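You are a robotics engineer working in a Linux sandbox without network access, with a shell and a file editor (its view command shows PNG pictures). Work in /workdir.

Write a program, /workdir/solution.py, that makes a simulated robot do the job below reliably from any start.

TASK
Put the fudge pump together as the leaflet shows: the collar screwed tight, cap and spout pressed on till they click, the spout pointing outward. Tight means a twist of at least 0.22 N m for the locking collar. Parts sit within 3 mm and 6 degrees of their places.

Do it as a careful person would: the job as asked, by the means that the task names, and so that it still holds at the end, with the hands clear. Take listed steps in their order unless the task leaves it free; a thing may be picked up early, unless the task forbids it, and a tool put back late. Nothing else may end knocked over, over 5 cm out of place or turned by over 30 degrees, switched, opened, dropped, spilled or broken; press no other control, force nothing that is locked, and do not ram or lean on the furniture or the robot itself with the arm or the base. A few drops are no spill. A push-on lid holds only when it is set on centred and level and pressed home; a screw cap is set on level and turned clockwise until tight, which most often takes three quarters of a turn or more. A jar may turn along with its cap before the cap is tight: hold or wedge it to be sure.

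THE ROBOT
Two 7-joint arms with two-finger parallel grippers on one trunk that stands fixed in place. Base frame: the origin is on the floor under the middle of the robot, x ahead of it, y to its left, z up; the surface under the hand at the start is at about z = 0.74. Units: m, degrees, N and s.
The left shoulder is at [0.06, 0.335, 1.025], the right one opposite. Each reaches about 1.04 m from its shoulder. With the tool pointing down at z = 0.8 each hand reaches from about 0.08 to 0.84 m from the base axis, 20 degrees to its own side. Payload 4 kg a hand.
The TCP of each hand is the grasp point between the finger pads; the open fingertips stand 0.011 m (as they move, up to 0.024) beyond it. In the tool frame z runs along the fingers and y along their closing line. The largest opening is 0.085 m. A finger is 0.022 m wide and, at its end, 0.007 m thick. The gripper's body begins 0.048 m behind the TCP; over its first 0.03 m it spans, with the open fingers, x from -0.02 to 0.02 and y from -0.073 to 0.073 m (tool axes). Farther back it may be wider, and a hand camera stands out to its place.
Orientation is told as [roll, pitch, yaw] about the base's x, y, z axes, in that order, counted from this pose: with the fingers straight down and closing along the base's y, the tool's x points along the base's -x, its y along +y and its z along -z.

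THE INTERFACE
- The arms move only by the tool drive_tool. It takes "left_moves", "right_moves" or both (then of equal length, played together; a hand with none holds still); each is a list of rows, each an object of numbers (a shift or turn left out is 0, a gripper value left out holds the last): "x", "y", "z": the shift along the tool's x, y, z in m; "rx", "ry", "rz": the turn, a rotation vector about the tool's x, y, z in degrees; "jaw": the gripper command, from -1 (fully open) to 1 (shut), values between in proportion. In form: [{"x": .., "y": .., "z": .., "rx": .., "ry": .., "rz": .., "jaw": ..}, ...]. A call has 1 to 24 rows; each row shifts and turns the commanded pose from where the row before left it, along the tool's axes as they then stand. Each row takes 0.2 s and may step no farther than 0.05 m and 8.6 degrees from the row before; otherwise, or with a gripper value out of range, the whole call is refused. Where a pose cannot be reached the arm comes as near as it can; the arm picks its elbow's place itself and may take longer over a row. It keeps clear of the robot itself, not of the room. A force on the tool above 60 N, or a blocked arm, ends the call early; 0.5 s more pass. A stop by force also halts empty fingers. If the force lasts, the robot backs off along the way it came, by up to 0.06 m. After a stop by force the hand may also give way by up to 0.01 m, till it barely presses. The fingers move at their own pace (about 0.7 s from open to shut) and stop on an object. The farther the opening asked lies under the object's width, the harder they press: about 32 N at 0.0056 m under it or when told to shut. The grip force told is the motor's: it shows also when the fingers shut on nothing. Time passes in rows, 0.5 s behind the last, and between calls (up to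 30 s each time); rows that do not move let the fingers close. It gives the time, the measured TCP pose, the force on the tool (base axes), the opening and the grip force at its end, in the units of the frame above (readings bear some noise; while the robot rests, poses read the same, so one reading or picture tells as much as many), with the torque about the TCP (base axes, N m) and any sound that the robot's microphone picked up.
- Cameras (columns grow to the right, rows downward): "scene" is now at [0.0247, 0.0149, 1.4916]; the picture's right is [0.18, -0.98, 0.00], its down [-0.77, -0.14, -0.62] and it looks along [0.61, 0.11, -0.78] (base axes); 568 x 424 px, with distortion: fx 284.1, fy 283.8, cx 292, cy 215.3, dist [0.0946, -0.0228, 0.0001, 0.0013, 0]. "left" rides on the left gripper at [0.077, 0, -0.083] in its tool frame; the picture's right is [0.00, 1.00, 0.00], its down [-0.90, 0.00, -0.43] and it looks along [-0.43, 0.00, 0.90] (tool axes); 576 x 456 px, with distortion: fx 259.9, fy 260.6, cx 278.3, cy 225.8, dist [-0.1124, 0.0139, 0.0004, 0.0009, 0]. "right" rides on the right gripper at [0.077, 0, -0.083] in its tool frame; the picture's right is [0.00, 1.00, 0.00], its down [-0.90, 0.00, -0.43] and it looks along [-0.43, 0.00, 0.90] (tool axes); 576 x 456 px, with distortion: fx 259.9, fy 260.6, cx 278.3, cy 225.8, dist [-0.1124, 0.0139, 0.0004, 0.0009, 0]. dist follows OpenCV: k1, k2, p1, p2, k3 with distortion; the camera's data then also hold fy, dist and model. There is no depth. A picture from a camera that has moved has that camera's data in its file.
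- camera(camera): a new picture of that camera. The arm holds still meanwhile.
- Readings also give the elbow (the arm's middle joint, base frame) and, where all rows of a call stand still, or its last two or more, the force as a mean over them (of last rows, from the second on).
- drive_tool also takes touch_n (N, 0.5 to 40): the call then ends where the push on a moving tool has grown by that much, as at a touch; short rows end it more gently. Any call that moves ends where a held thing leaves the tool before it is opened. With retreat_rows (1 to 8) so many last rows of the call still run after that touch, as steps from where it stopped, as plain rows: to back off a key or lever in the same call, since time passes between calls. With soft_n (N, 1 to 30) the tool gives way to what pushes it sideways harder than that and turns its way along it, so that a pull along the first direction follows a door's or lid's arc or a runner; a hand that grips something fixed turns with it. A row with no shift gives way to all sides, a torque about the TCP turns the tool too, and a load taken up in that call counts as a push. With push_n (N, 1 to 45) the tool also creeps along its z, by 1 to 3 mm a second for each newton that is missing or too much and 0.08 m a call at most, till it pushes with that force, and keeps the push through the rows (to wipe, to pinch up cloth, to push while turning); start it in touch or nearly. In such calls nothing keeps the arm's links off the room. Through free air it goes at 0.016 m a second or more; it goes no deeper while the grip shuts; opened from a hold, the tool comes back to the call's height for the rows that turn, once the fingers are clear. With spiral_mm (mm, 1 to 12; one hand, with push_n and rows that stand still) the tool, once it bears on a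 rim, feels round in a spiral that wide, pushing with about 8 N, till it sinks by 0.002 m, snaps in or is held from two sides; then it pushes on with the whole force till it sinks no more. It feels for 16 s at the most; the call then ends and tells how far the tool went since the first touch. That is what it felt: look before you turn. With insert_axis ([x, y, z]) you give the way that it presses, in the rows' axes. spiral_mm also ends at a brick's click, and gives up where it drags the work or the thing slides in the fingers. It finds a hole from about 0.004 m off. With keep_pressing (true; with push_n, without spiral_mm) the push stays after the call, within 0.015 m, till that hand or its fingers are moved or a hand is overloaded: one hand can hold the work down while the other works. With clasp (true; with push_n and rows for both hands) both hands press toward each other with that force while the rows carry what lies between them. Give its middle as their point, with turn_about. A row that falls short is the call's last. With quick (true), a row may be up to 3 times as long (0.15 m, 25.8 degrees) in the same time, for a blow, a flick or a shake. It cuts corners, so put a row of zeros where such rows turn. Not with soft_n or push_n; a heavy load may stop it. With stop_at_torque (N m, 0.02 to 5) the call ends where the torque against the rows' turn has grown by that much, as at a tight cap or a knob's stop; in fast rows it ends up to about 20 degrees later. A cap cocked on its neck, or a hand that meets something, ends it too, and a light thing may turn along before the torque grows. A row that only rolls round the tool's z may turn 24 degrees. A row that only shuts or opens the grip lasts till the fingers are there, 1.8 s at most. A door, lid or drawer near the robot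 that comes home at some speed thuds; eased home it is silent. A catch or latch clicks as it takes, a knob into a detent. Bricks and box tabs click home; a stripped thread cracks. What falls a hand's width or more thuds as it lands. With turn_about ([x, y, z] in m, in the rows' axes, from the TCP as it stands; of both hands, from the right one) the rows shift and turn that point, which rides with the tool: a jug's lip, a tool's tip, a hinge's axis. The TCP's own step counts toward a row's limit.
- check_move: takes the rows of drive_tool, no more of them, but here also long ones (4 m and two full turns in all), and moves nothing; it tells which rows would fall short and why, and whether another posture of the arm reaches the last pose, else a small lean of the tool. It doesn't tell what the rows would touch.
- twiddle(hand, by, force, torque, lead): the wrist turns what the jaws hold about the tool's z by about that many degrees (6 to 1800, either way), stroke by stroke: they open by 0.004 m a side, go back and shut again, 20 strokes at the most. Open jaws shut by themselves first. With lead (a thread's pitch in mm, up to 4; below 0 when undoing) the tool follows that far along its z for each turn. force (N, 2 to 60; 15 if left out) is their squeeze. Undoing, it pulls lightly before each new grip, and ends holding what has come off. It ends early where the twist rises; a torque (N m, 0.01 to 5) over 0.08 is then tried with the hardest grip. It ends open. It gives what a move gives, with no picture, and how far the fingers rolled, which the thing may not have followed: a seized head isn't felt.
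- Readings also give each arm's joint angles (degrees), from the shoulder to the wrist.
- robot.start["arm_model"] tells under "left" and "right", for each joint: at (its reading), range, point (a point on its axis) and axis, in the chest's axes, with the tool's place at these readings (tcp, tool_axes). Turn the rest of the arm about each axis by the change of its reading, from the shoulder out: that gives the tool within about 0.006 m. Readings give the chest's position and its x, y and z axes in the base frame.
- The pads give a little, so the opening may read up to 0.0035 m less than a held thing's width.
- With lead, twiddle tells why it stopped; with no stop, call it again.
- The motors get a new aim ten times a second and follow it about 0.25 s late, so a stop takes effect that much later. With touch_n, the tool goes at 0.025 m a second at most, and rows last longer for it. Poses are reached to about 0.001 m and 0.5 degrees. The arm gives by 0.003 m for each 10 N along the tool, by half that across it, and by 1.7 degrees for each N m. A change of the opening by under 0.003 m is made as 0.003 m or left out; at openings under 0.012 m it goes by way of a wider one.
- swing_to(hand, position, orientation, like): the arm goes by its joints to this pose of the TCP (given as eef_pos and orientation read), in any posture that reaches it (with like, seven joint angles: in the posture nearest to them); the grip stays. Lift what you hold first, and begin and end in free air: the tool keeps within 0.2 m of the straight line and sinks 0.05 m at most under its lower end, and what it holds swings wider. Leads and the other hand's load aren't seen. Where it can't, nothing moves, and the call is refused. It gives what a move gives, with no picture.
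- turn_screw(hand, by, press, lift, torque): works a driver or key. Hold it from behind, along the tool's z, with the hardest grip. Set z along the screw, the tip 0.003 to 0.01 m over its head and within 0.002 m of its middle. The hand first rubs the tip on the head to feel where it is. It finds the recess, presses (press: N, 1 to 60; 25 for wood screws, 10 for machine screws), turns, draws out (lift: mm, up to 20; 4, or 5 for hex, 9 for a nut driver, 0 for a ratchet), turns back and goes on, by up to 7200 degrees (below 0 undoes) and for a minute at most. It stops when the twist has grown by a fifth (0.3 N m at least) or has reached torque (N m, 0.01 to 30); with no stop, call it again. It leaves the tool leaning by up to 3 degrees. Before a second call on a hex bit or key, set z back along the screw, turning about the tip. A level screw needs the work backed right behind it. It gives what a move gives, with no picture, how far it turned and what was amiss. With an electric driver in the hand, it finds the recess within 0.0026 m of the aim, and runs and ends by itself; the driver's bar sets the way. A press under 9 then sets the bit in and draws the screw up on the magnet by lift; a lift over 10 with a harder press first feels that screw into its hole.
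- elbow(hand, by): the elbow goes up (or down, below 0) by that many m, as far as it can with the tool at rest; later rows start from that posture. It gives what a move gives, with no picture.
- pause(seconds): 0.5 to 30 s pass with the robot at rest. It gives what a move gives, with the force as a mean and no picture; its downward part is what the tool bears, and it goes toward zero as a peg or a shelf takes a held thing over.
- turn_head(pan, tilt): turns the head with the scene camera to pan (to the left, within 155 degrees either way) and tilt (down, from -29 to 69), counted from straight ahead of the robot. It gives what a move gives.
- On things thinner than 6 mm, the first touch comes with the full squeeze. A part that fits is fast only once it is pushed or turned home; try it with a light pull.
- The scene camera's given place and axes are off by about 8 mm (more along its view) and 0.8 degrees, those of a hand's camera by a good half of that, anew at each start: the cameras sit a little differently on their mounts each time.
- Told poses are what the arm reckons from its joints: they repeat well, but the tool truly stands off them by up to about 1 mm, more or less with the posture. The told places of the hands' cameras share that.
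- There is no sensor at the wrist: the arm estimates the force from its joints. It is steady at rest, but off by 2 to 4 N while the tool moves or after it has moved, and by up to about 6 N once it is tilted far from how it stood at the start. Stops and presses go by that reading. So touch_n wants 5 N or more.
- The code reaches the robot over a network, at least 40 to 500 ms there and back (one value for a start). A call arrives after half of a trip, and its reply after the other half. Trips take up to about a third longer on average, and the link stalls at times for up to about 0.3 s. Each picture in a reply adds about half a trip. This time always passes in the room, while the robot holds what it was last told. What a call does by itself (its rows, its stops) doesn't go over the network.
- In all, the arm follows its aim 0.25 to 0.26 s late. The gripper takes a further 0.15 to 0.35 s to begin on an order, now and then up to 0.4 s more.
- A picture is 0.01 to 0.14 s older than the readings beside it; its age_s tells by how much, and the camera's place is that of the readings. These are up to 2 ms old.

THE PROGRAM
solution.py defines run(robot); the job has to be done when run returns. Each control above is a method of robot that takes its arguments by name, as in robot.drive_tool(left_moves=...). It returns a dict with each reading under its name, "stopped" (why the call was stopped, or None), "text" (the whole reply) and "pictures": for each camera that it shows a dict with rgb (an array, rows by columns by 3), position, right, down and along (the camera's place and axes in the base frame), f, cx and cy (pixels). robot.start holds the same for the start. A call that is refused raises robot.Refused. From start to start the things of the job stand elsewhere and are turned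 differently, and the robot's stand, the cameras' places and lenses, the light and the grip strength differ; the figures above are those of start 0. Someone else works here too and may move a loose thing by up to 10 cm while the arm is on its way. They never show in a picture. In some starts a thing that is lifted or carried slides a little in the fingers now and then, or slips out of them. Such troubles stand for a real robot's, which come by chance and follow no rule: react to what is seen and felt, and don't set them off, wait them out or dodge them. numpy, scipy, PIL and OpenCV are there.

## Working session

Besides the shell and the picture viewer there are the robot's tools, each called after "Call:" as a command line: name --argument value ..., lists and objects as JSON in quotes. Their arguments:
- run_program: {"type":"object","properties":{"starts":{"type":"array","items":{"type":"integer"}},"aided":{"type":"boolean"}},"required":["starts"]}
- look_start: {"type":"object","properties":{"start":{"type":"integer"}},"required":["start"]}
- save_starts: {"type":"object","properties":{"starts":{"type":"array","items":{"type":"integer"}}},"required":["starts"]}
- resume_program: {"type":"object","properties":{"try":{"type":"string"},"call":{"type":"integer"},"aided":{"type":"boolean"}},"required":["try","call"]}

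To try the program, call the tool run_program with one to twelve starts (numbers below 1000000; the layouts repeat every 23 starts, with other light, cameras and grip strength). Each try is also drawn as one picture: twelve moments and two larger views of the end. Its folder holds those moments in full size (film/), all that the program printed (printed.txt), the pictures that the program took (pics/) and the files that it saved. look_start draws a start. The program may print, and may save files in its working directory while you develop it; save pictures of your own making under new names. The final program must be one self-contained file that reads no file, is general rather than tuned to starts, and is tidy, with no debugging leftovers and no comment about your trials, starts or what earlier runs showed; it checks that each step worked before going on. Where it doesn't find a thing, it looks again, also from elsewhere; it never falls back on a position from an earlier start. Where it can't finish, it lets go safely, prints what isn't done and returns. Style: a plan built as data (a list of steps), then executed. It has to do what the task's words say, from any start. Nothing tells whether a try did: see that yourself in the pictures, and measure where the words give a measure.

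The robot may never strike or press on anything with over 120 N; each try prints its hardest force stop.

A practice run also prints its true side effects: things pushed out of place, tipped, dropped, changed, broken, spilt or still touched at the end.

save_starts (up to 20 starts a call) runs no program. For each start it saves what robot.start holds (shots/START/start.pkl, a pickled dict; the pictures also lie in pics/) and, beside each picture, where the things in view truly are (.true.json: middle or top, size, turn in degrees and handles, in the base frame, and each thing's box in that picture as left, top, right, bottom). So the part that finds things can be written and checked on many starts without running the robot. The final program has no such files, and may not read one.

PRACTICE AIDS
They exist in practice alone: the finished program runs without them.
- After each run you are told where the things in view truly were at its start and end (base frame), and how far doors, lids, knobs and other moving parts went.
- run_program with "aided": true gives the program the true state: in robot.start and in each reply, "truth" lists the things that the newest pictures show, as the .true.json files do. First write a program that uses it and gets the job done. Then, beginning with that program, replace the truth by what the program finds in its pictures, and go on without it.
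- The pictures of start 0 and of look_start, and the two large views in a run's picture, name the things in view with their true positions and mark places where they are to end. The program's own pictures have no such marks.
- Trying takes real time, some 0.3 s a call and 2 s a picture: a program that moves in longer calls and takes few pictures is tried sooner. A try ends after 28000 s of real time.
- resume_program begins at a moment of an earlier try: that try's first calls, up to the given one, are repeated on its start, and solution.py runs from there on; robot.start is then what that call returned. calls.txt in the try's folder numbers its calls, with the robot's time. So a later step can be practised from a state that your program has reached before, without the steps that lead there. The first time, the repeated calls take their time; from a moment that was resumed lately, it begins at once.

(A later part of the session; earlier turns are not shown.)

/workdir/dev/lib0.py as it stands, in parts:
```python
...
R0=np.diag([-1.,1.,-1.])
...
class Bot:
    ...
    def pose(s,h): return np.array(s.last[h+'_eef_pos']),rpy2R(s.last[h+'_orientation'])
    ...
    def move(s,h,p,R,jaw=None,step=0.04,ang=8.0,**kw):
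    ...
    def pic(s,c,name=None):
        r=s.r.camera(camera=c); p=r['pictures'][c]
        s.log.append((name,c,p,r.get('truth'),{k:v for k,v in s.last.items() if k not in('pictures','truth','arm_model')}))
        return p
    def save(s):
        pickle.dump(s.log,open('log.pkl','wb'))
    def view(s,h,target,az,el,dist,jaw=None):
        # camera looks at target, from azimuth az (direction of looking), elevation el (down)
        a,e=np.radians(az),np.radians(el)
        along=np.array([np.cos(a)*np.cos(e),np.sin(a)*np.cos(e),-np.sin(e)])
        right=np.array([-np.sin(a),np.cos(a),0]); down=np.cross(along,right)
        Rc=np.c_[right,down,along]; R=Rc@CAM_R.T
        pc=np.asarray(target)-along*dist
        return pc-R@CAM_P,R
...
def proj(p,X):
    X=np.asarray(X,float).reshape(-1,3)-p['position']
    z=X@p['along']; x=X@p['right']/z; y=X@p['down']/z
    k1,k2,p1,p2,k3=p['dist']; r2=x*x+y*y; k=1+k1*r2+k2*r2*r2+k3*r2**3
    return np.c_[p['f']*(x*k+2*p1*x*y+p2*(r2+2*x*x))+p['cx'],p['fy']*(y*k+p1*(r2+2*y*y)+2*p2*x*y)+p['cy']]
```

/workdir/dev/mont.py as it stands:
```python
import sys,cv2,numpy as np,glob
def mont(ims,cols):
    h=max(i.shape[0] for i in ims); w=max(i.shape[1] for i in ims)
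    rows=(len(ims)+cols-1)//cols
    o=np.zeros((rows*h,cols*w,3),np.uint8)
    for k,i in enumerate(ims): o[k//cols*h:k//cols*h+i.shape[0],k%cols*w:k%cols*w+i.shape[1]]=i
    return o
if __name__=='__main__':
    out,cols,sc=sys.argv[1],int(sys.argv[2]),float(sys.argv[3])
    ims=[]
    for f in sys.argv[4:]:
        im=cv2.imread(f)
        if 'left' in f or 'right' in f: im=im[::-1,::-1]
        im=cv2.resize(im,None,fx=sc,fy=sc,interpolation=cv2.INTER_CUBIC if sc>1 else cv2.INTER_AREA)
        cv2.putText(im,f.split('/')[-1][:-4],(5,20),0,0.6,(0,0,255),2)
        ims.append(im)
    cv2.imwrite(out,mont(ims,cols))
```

View /workdir/pics/a.png

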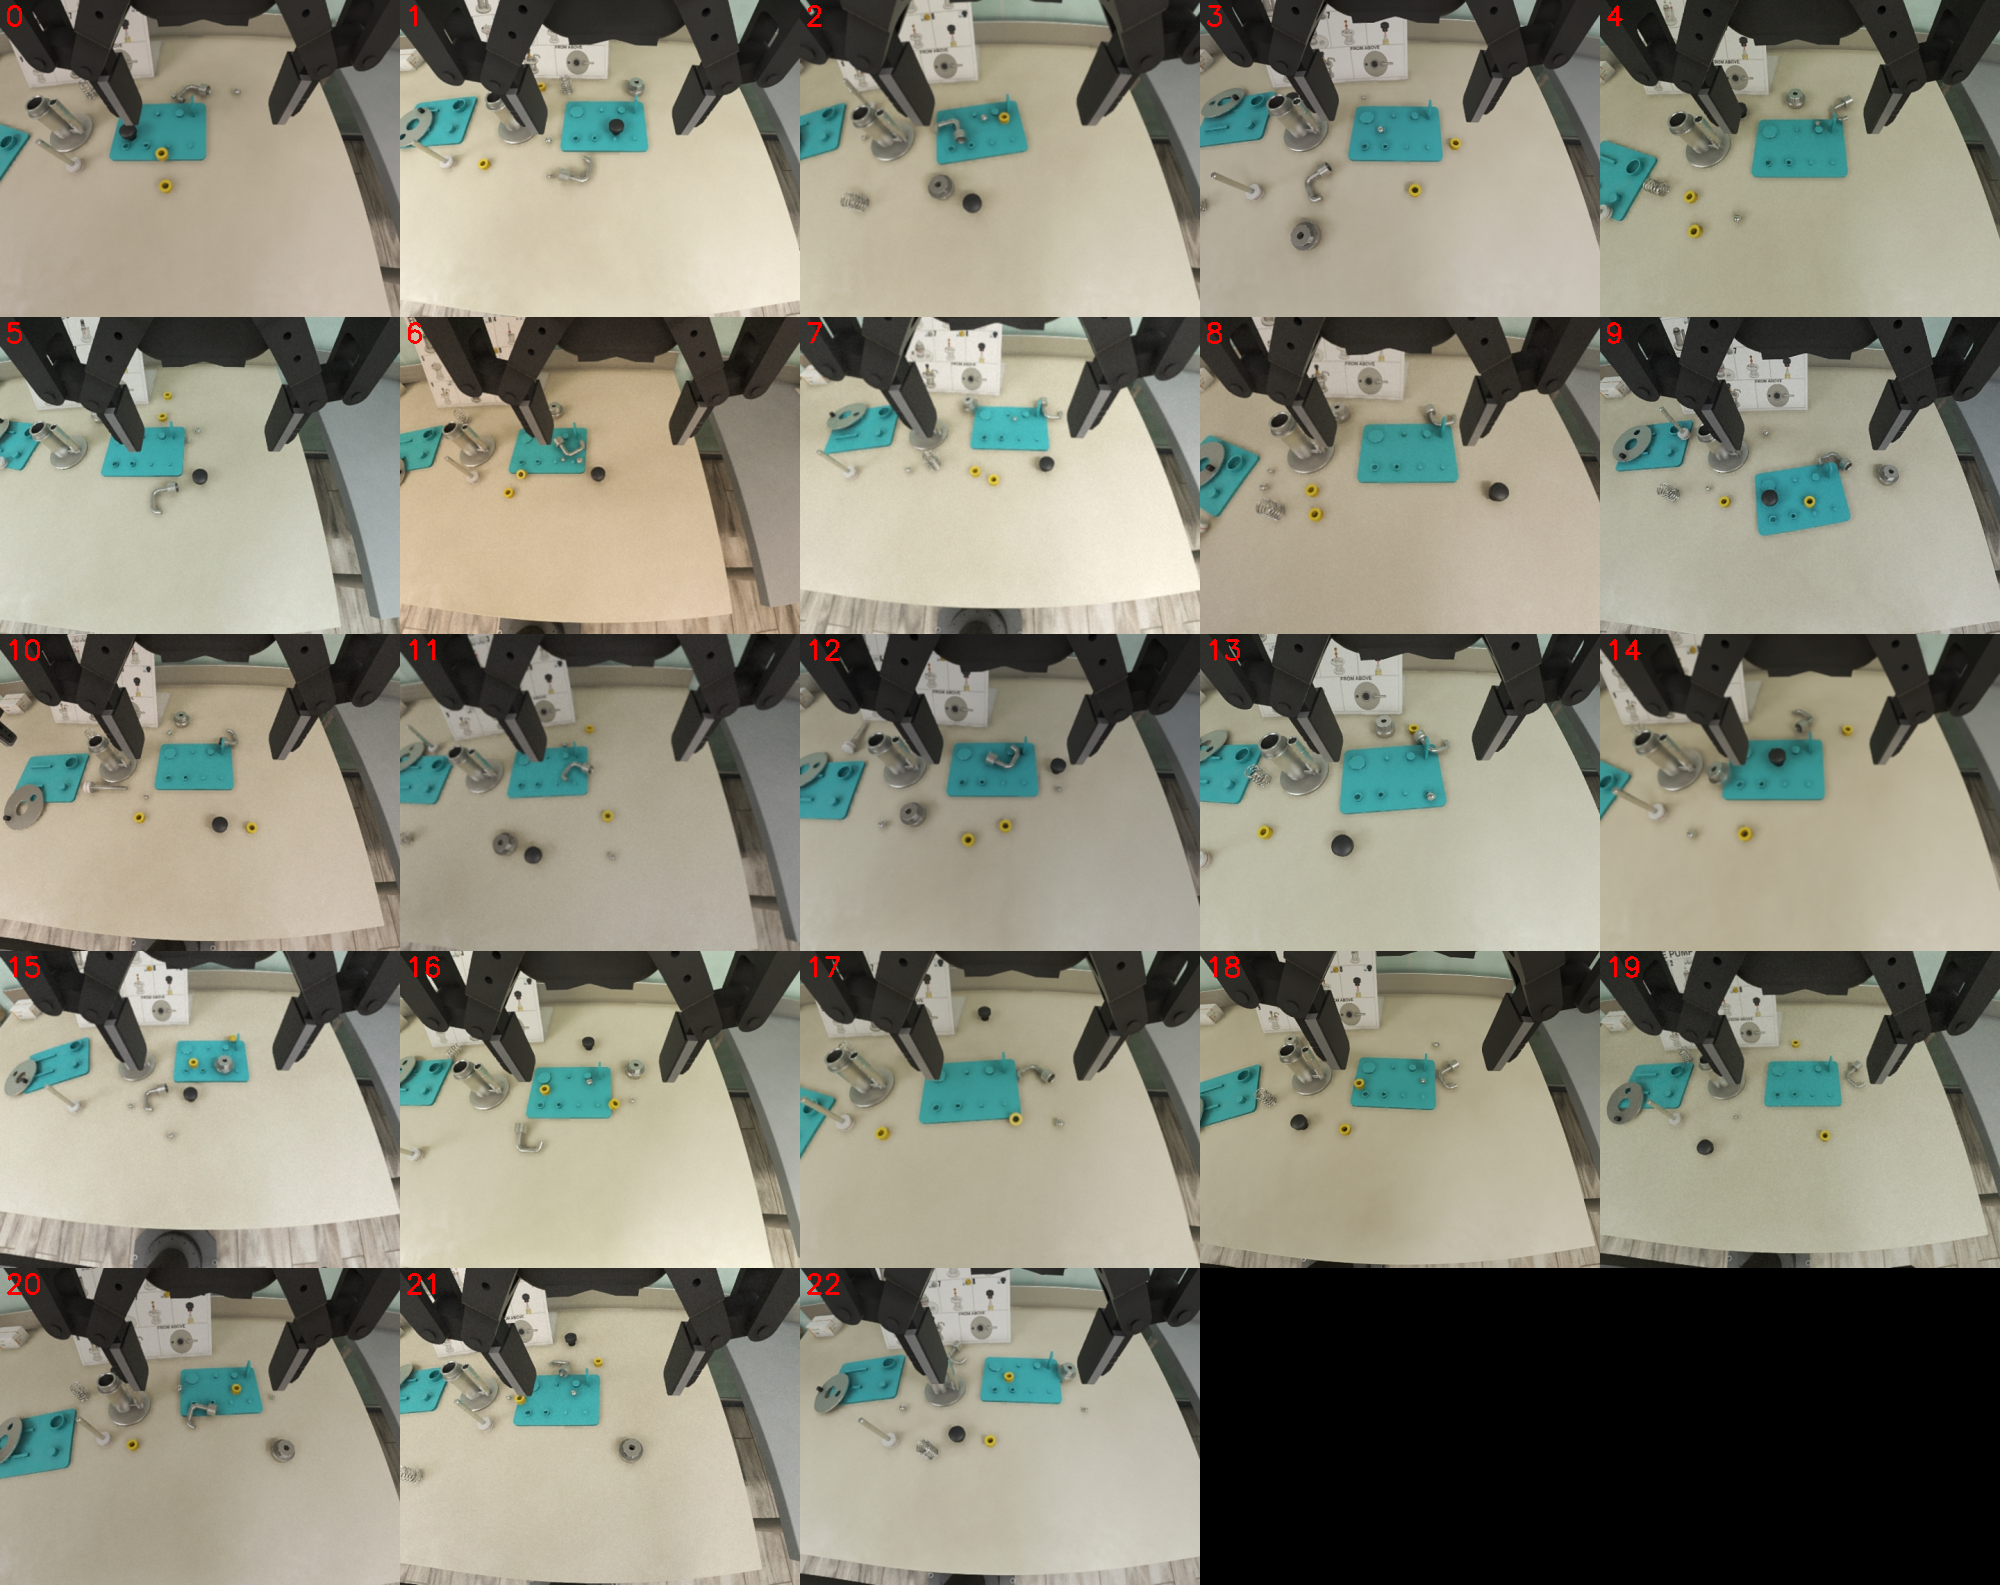

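```bash
cd /workdir; cat > dev/e2.py <<'E'
def run(robot):
    b=Bot(robot)
    print(robot.start['truth'])
    T={}
    for t in robot.start['truth'] if isinstance(robot.start['truth'],list) else robot.start['truth']['things']: T[t['name']]=np.array(t['centre'])
    def tour(h,name,c,views):
        for az,el,dist in views:
            p,R=b.view(h,c,az,el,dist)
            p0,Ra=b.pose(h)
            if np.linalg.norm(p0-p)>0.12:
                b.move(h,[p0[0],p0[1],max(p0[2],0.95)],Ra); b.move(h,[p[0],p[1],max(p[2],0.95)],R)
            b.move(h,p,R); b.pic(h,name)
    b.move('right',[0.4,-0.45,1.05],R0)
    tour('left','body',[0.65,0.088,0.85],[(0,89,0.17),(0,60,0.17),(-50,60,0.17),(-90,60,0.17),(-90,89,0.17),(-40,25,0.2),(0,25,0.22)])
    tour('left','plunger',[0.555,0.042,0.83],[(0,25,0.17),(-40,30,0.17),(0,60,0.19)])
    tour('left','cover',T['pump cover'],[(0,89,0.18),(0,60,0.17),(60,60,0.17),(-60,60,0.17),(-60,35,0.19),(30,35,0.19)])
    tour('left','lboard',[0.599,0.349,0.75],[(0,89,0.22),(0,50,0.22),(-60,50,0.22)])
    tour('left','spring',T['pump spring'],[(-20,60,0.17),(-60,60,0.17)])
    b.move('left',[0.5,0.3,1.0],R0); b.move('left',[0.4,0.45,1.05],R0)
    tour('right','sboard',[0.65,-0.145,0.75],[(0,89,0.22),(0,50,0.22),(60,50,0.22)])
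    tour('right','spout',T['pump spout'],[(0,80,0.17),(0,60,0.16),(60,60,0.16),(-40,60,0.16),(60,40,0.17)])
    tour('right','collar',T['locking collar'],[(20,60,0.17),(50,50,0.17)])
    tour('right','cap',T['plunger cap'],[(0,89,0.17),(20,35,0.16),(60,35,0.16)])
    tour('right','ring',[0.509,-0.173,0.747],[(0,89,0.16),(0,60,0.15),(0,35,0.16)])
    tour('right','ball',T['large valve ball'],[(0,80,0.15),(0,60,0.15)])
    b.save()
E
cat dev/lib0.py dev/e2.py > solution.py
```

```text
(no output)
```

Call:
run_program --starts '[0]' --aided true

```text
start 0: the program ran to its end; ended at 138 s after 101 calls; force stops 0; side effects: none; picture: runs/004_start0/film.png
truly, at the start (base frame, m): large valve ball middle [0.769, -0.34, 0.749], turned -157.0 degrees; pump spring middle [0.778, 0.07, 0.765], turned -88.0 degrees; pump plunger middle [0.555, 0.042, 0.799], turned 102.0 degrees; pump cover middle [0.551, 0.448, 0.76], turned 18.0 degrees; portion ring middle [0.509, -0.173, 0.747], turned 51.0 degrees; portion ring middle [0.579, -0.16, 0.755], turned 176.0 degrees; small valve ball middle [0.756, -0.17, 0.747], turned -149.0 degrees; locking collar middle [0.771, -0.016, 0.757], turned -35.0 degrees; plunger cap middle [0.63, -0.081, 0.764], turned -57.0 degrees; pump spout middle [0.761, -0.219, 0.751], turned 149.0 degrees; pump body middle [0.65, 0.088, 0.798], turned -90.0 degrees; small drying board middle [0.65, -0.145, 0.772], turned -90.0 degrees; large drying board middle [0.599, 0.349, 0.751], turned -107.0 degrees; fudge pump leaflet middle [0.928, 0.105, 0.873], turned -89.0 degrees
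truly, at the end (base frame, m): large valve ball middle [0.769, -0.34, 0.749], turned -157.0 degrees; pump spring middle [0.778, 0.07, 0.765], turned -88.0 degrees; pump plunger middle [0.555, 0.042, 0.799], turned 102.0 degrees; pump cover middle [0.551, 0.448, 0.76], turned 18.0 degrees; portion ring middle [0.509, -0.173, 0.747], turned 51.0 degrees; portion ring middle [0.579, -0.16, 0.755], turned 176.0 degrees; small valve ball middle [0.756, -0.17, 0.747], turned -149.0 degrees; locking collar middle [0.771, -0.016, 0.757], turned -35.0 degrees; plunger cap middle [0.678, -0.154, 0.764], turned -57.0 degrees; pump spout middle [0.761, -0.219, 0.751], turned 149.0 degrees; small drying board middle [0.65, -0.145, 0.772], turned -90.0 degrees; large drying board middle [0.599, 0.349, 0.751], turned -107.0 degrees; pump body middle [0.65, 0.088, 0.798], turned -90.0 degrees
7 -0.2161  0.813 ] err [ 0.1 -1.9 -0.6] 33.91 t 90.9 J [-6.3, 85.1, -97.8, 37.4, 93.7, 94.0, 175.0]
move right [ 0.7636 -0.2212  0.813 ] err [0.6 0.9 0.4] 0.36 t 94.0 J [-2.2, 84.1, -95.0, 31.7, 95.3, 96.3, 110.8]
move right [ 0.7482 -0.2412  0.8168] err [ 3.2  4.2 -1. ] 24.34 t 97.3 J [-24.2, 88.4, -100.6, 64.5, 91.3, 79.4, 175.3]
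move right [ 0.7514 -0.237   0.95  ] err [  -0.2    0.9 -108.5] 0.0 t 98.6 J [-23.5, 87.1, -103.4, 63.4, 91.4, 82.4, 175.5]
move right [ 0.7695 -0.0166  0.95  ] err [ -6.7 -59.  -30.3] 5.99 t 100.9 J [14.2, 76.4, -103.8, 13.9, 99.5, 97.6, 175.6]
move right [ 0.7695 -0.0166  0.8276] err [ -6.2 -45.5  68.4] 4.86 t 102.1 J [16.0, 78.0, -102.3, 12.6, 99.4, 96.0, 174.2]
move right [ 0.7621 -0.0266  0.8263] err [ -0.1 -25.5  50.2] 20.32 t 103.7 J [11.9, 80.5, -102.6, 23.0, 97.9, 93.4, 175.1]
move right [ 0.6628 -0.081   0.8266] err [76.  22.2 38. ] 35.88 t 105.6 J [17.1, 80.1, -100.9, 11.0, 96.9, 98.7, 175.3]
move right [ 0.7388 -0.0588  0.95  ] err [ -1.4  -1.6 -67.9] 0.63 t 107.0 J [17.6, 79.2, -107.4, 10.5, 103.4, 100.5, 175.0]
move right [ 0.6083 -0.0889  0.95  ] err [0.1 1.  0.9] 0.27 t 110.2 J [-14.0, 76.4, -107.9, 96.8, 100.8, 92.6, 117.5]
move right [ 0.6083 -0.0889  0.8216] err [ 0.2 -0.5  0. ] 0.21 t 112.5 J [-15.4, 88.2, -98.0, 104.4, 113.8, 86.3, 111.7]
move right [ 0.6184 -0.101   0.8216] err [-0.5  0.3  0.7] 0.22 t 114.7 J [-26.3, 85.5, -94.2, 95.1, 90.1, 64.4, 170.0]
move right [ 0.542  -0.173   0.7996] err [ 0.2 -0.2  0.3] 0.3 t 118.0 J [-9.9, 81.3, -80.8, 60.1, 59.0, 102.4, 129.4]
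move right [ 0.5174 -0.173   0.8003] err [-0.1 -0.1  0.1] 0.54 t 120.0 J [-19.6, 71.0, -81.0, 100.8, 77.4, 77.6, 101.3]
move right [ 0.4859 -0.173   0.8046] err [ 0.5 -0.3 -0.2] 0.57 t 122.1 J [-16.4, 65.6, -75.9, 129.9, 108.1, 75.6, 61.8]
move right [ 0.4864 -0.1733  0.95  ] err [-0.6  0.8 -0.3] 0.47 t 124.4 J [-25.4, 50.2, -94.5, 120.2, 83.2, 76.7, 80.8]
move right [ 0.7951 -0.34    0.95  ] err [-68.1  37.    0.6] 10.12 t 128.4 J [1.1, 72.0, -78.1, 4.4, 76.4, 112.3, 174.3]
move right [ 0.7951 -0.34    0.7962] err [-65.5  34.6 143.3] 9.82 t 130.6 J [1.4, 73.2, -82.0, 3.2, 80.7, 111.9, 175.3]
move right [ 0.7296 -0.3054  0.95  ] err [-1.3 -0.1 -1. ] 0.32 t 133.9 J [2.6, 72.8, -110.4, 1.8, 109.5, 113.1, 175.6]
move right [ 0.7774 -0.34    0.95  ] err [ 0.2 -0.9 -0.3] 0.3 t 135.3 J [-3.4, 73.6, -109.6, 8.8, 107.2, 104.9, 174.7]
move right [ 0.7774 -0.34    0.8023] err [0.6 0.6 0.4] 0.3 t 137.1 J [-13.6, 89.3, -111.3, 35.7, 109.1, 98.4, 160.1]
```

```bash
cd /workdir; ls runs; head -c 700 runs/*/printed.txt | tail -c 750; pip list 2>/dev/null | head -40; which gcc g++ cc
```

```text
003_start0
004_start0
tion: [0.0001
==> runs/004_start0/printed.txt <==
[{'name': 'large valve ball', 'centre': [0.769, -0.34, 0.749], 'size': [0.018, 0.018, 0.018], 'yaw': -157.0, 'tilt': 0, 'foot_top_z': [0.74, 0.758]}, {'name': 'pump spring', 'centre': [0.778, 0.07, 0.765], 'size': [0.034, 0.034, 0.05], 'yaw': -88.0, 'tilt': 0, 'foot_top_z': [0.74, 0.79]}, {'name': 'pump plunger', 'centre': [0.555, 0.042, 0.799], 'size': [0.034, 0.034, 0.118], 'yaw': 102.0, 'tilt': 0, 'foot_top_z': [0.74, 0.858]}, {'name': 'pump cover', 'centre': [0.551, 0.448, 0.76], 'size': [0.14, 0.14, 0.019], 'yaw': 18.0, 'tilt': 9, 'foot_top_z': [0.736, 0.785]}, {'name': 'portion ring', 'centre': [0.509, -0.173, 0.747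], 'size': [0.026, 0.026, 0.014], 'yaw': 51.0, 'tilt': 0, 'foot_top_z':which: no gcc in (/usr/local/sbin:/usr/local/bin:/usr/sbin:/usr/bin:/sbin:/bin)
which: no g++ in (/usr/local/sbin:/usr/local/bin:/usr/sbin:/usr/bin:/sbin:/bin)
which: no cc in (/usr/local/sbin:/usr/local/bin:/usr/sbin:/usr/bin:/sbin:/bin)
```

```bash
cd /workdir; cat > dev/crop.py <<'E'
exec(open('/workdir/dev/lib0.py').read())
import sys; sys.path.insert(0,'/workdir/dev')
from mont import mont
def crop(p,X,half,size=480):
    uv=proj(p,X)[0]; z=(np.asarray(X)-p['position'])@p['along']; r=half/z*p['f']
    M=np.array([[-2*r/size,0,uv[0]+r],[0,-2*r/size,uv[1]+r]])
    return cv2.warpAffine(np.ascontiguousarray(p['rgb'][...,::-1]),M,(size,size),flags=cv2.INTER_CUBIC|cv2.WARP_INVERSE_MAP)
E
python3 -c "
exec(open('dev/crop.py').read())
L=pickle.load(open('runs/004_start0/log.pkl','rb'))
C=dict(body=([0.65,0.088,0.81],.085),plunger=([0.555,0.042,0.8],.07),cover=([0.551,0.448,0.76],.085),lboard=([0.599,0.349,0.75],.15),spring=([0.778,0.07,0.765],.04),sboard=([0.65,-0.145,0.75],.14),spout=([0.761,-0.219,0.751],.06),collar=([0.771,-0.016,0.757],.04),cap=([0.678,-0.154,0.764],.035),ring=([0.509,-0.173,0.747],.025),ball=([0.769,-0.34,0.749],.025))
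ims=[]
for i,(n,c,p,t,r) in enumerate(L):
    im=crop(p,*C[n],size=400); cv2.putText(im,f'{i} {n}',(5,20),0,0.7,(0,0,255),2); ims.append(im)
cv2.imwrite('pics/a.png',mont(ims[:20],5));cv2.imwrite('pics/b.png',mont(ims[20:],5))
"
```

```text
(no output)
```

View /workdir/pics/a.png

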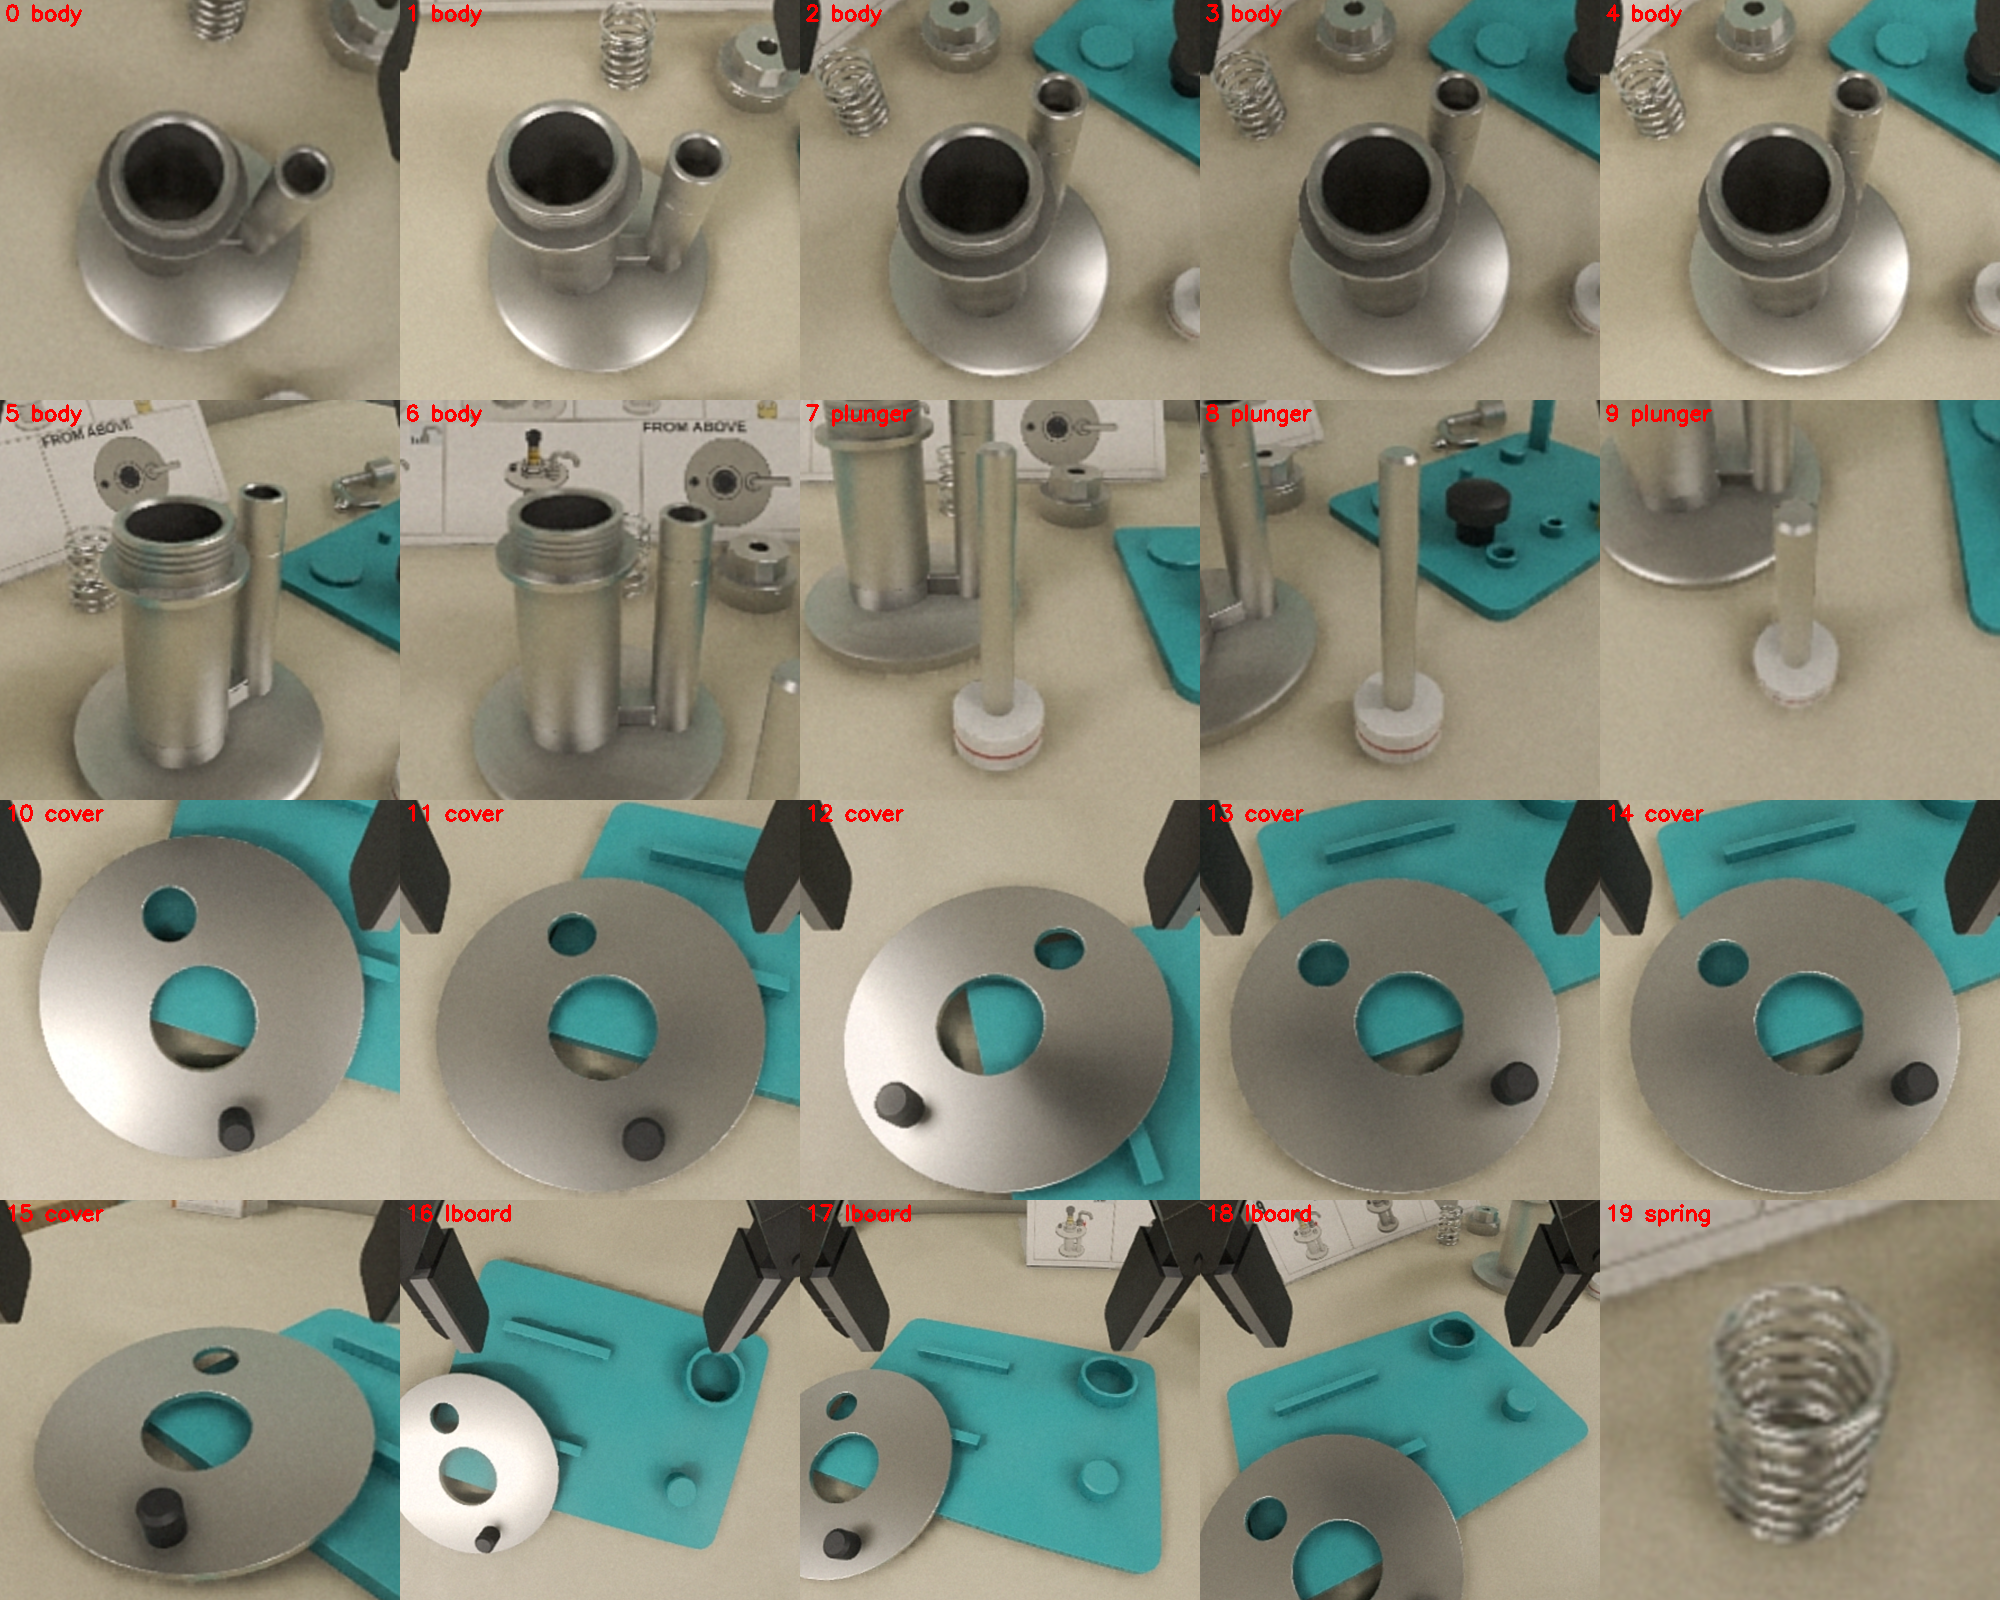

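View /workdir/pics/b.png

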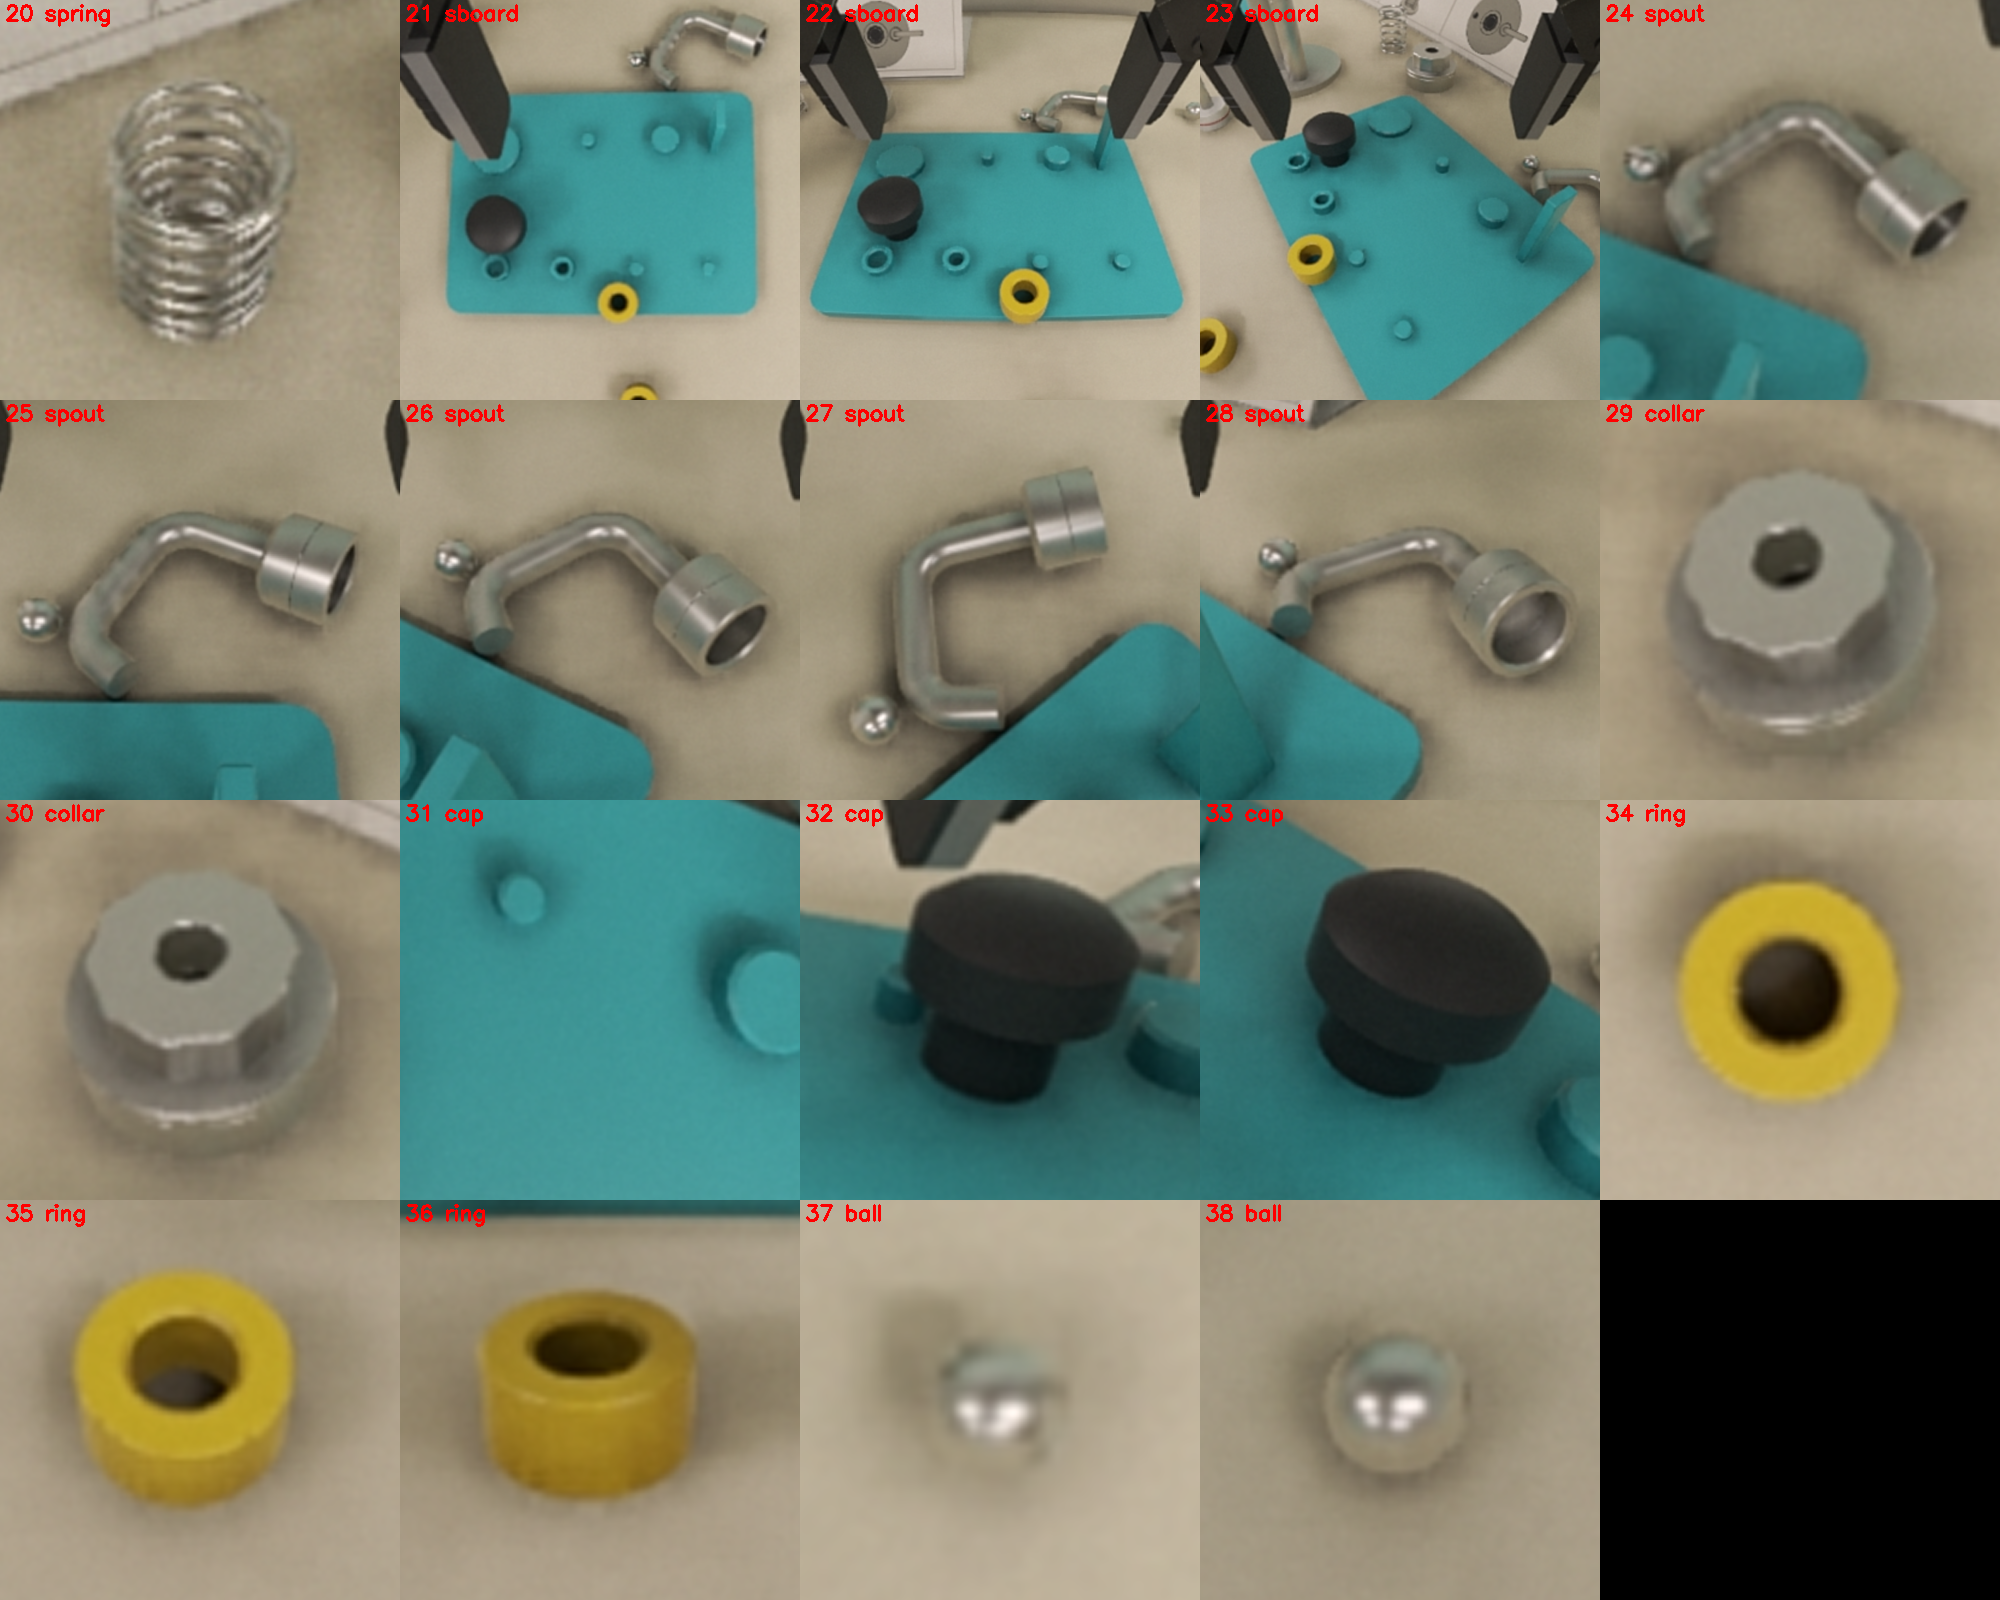

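```bash
cd /workdir; python3 -c "
exec(open('dev/crop.py').read())
L=pickle.load(open('runs/004_start0/log.pkl','rb'))
p=L[35][2]
im=p['rgb'][250:456,0:330].astype(np.float32)/255
im=(im**0.55*255).astype(np.uint8)
s=5
im=cv2.resize(im,None,fx=s,fy=s,interpolation=cv2.INTER_CUBIC)[...,::-1].copy()
for u in range(0,330,20):
    cv2.line(im,(u*s+2,0),(u*s+2,12),(0,0,255),1); cv2.putText(im,str(u),(u*s-10,28),0,0.5,(0,0,255),1)
for v in range(260,456,20):
    cv2.line(im,(0,(v-250)*s+2),(12,(v-250)*s+2),(0,0,255),1); cv2.putText(im,str(v),(14,(v-250)*s+6),0,0.5,(0,0,255),1)
cv2.imwrite('pics/a.png',im)
"
```

```text
(no output)
```

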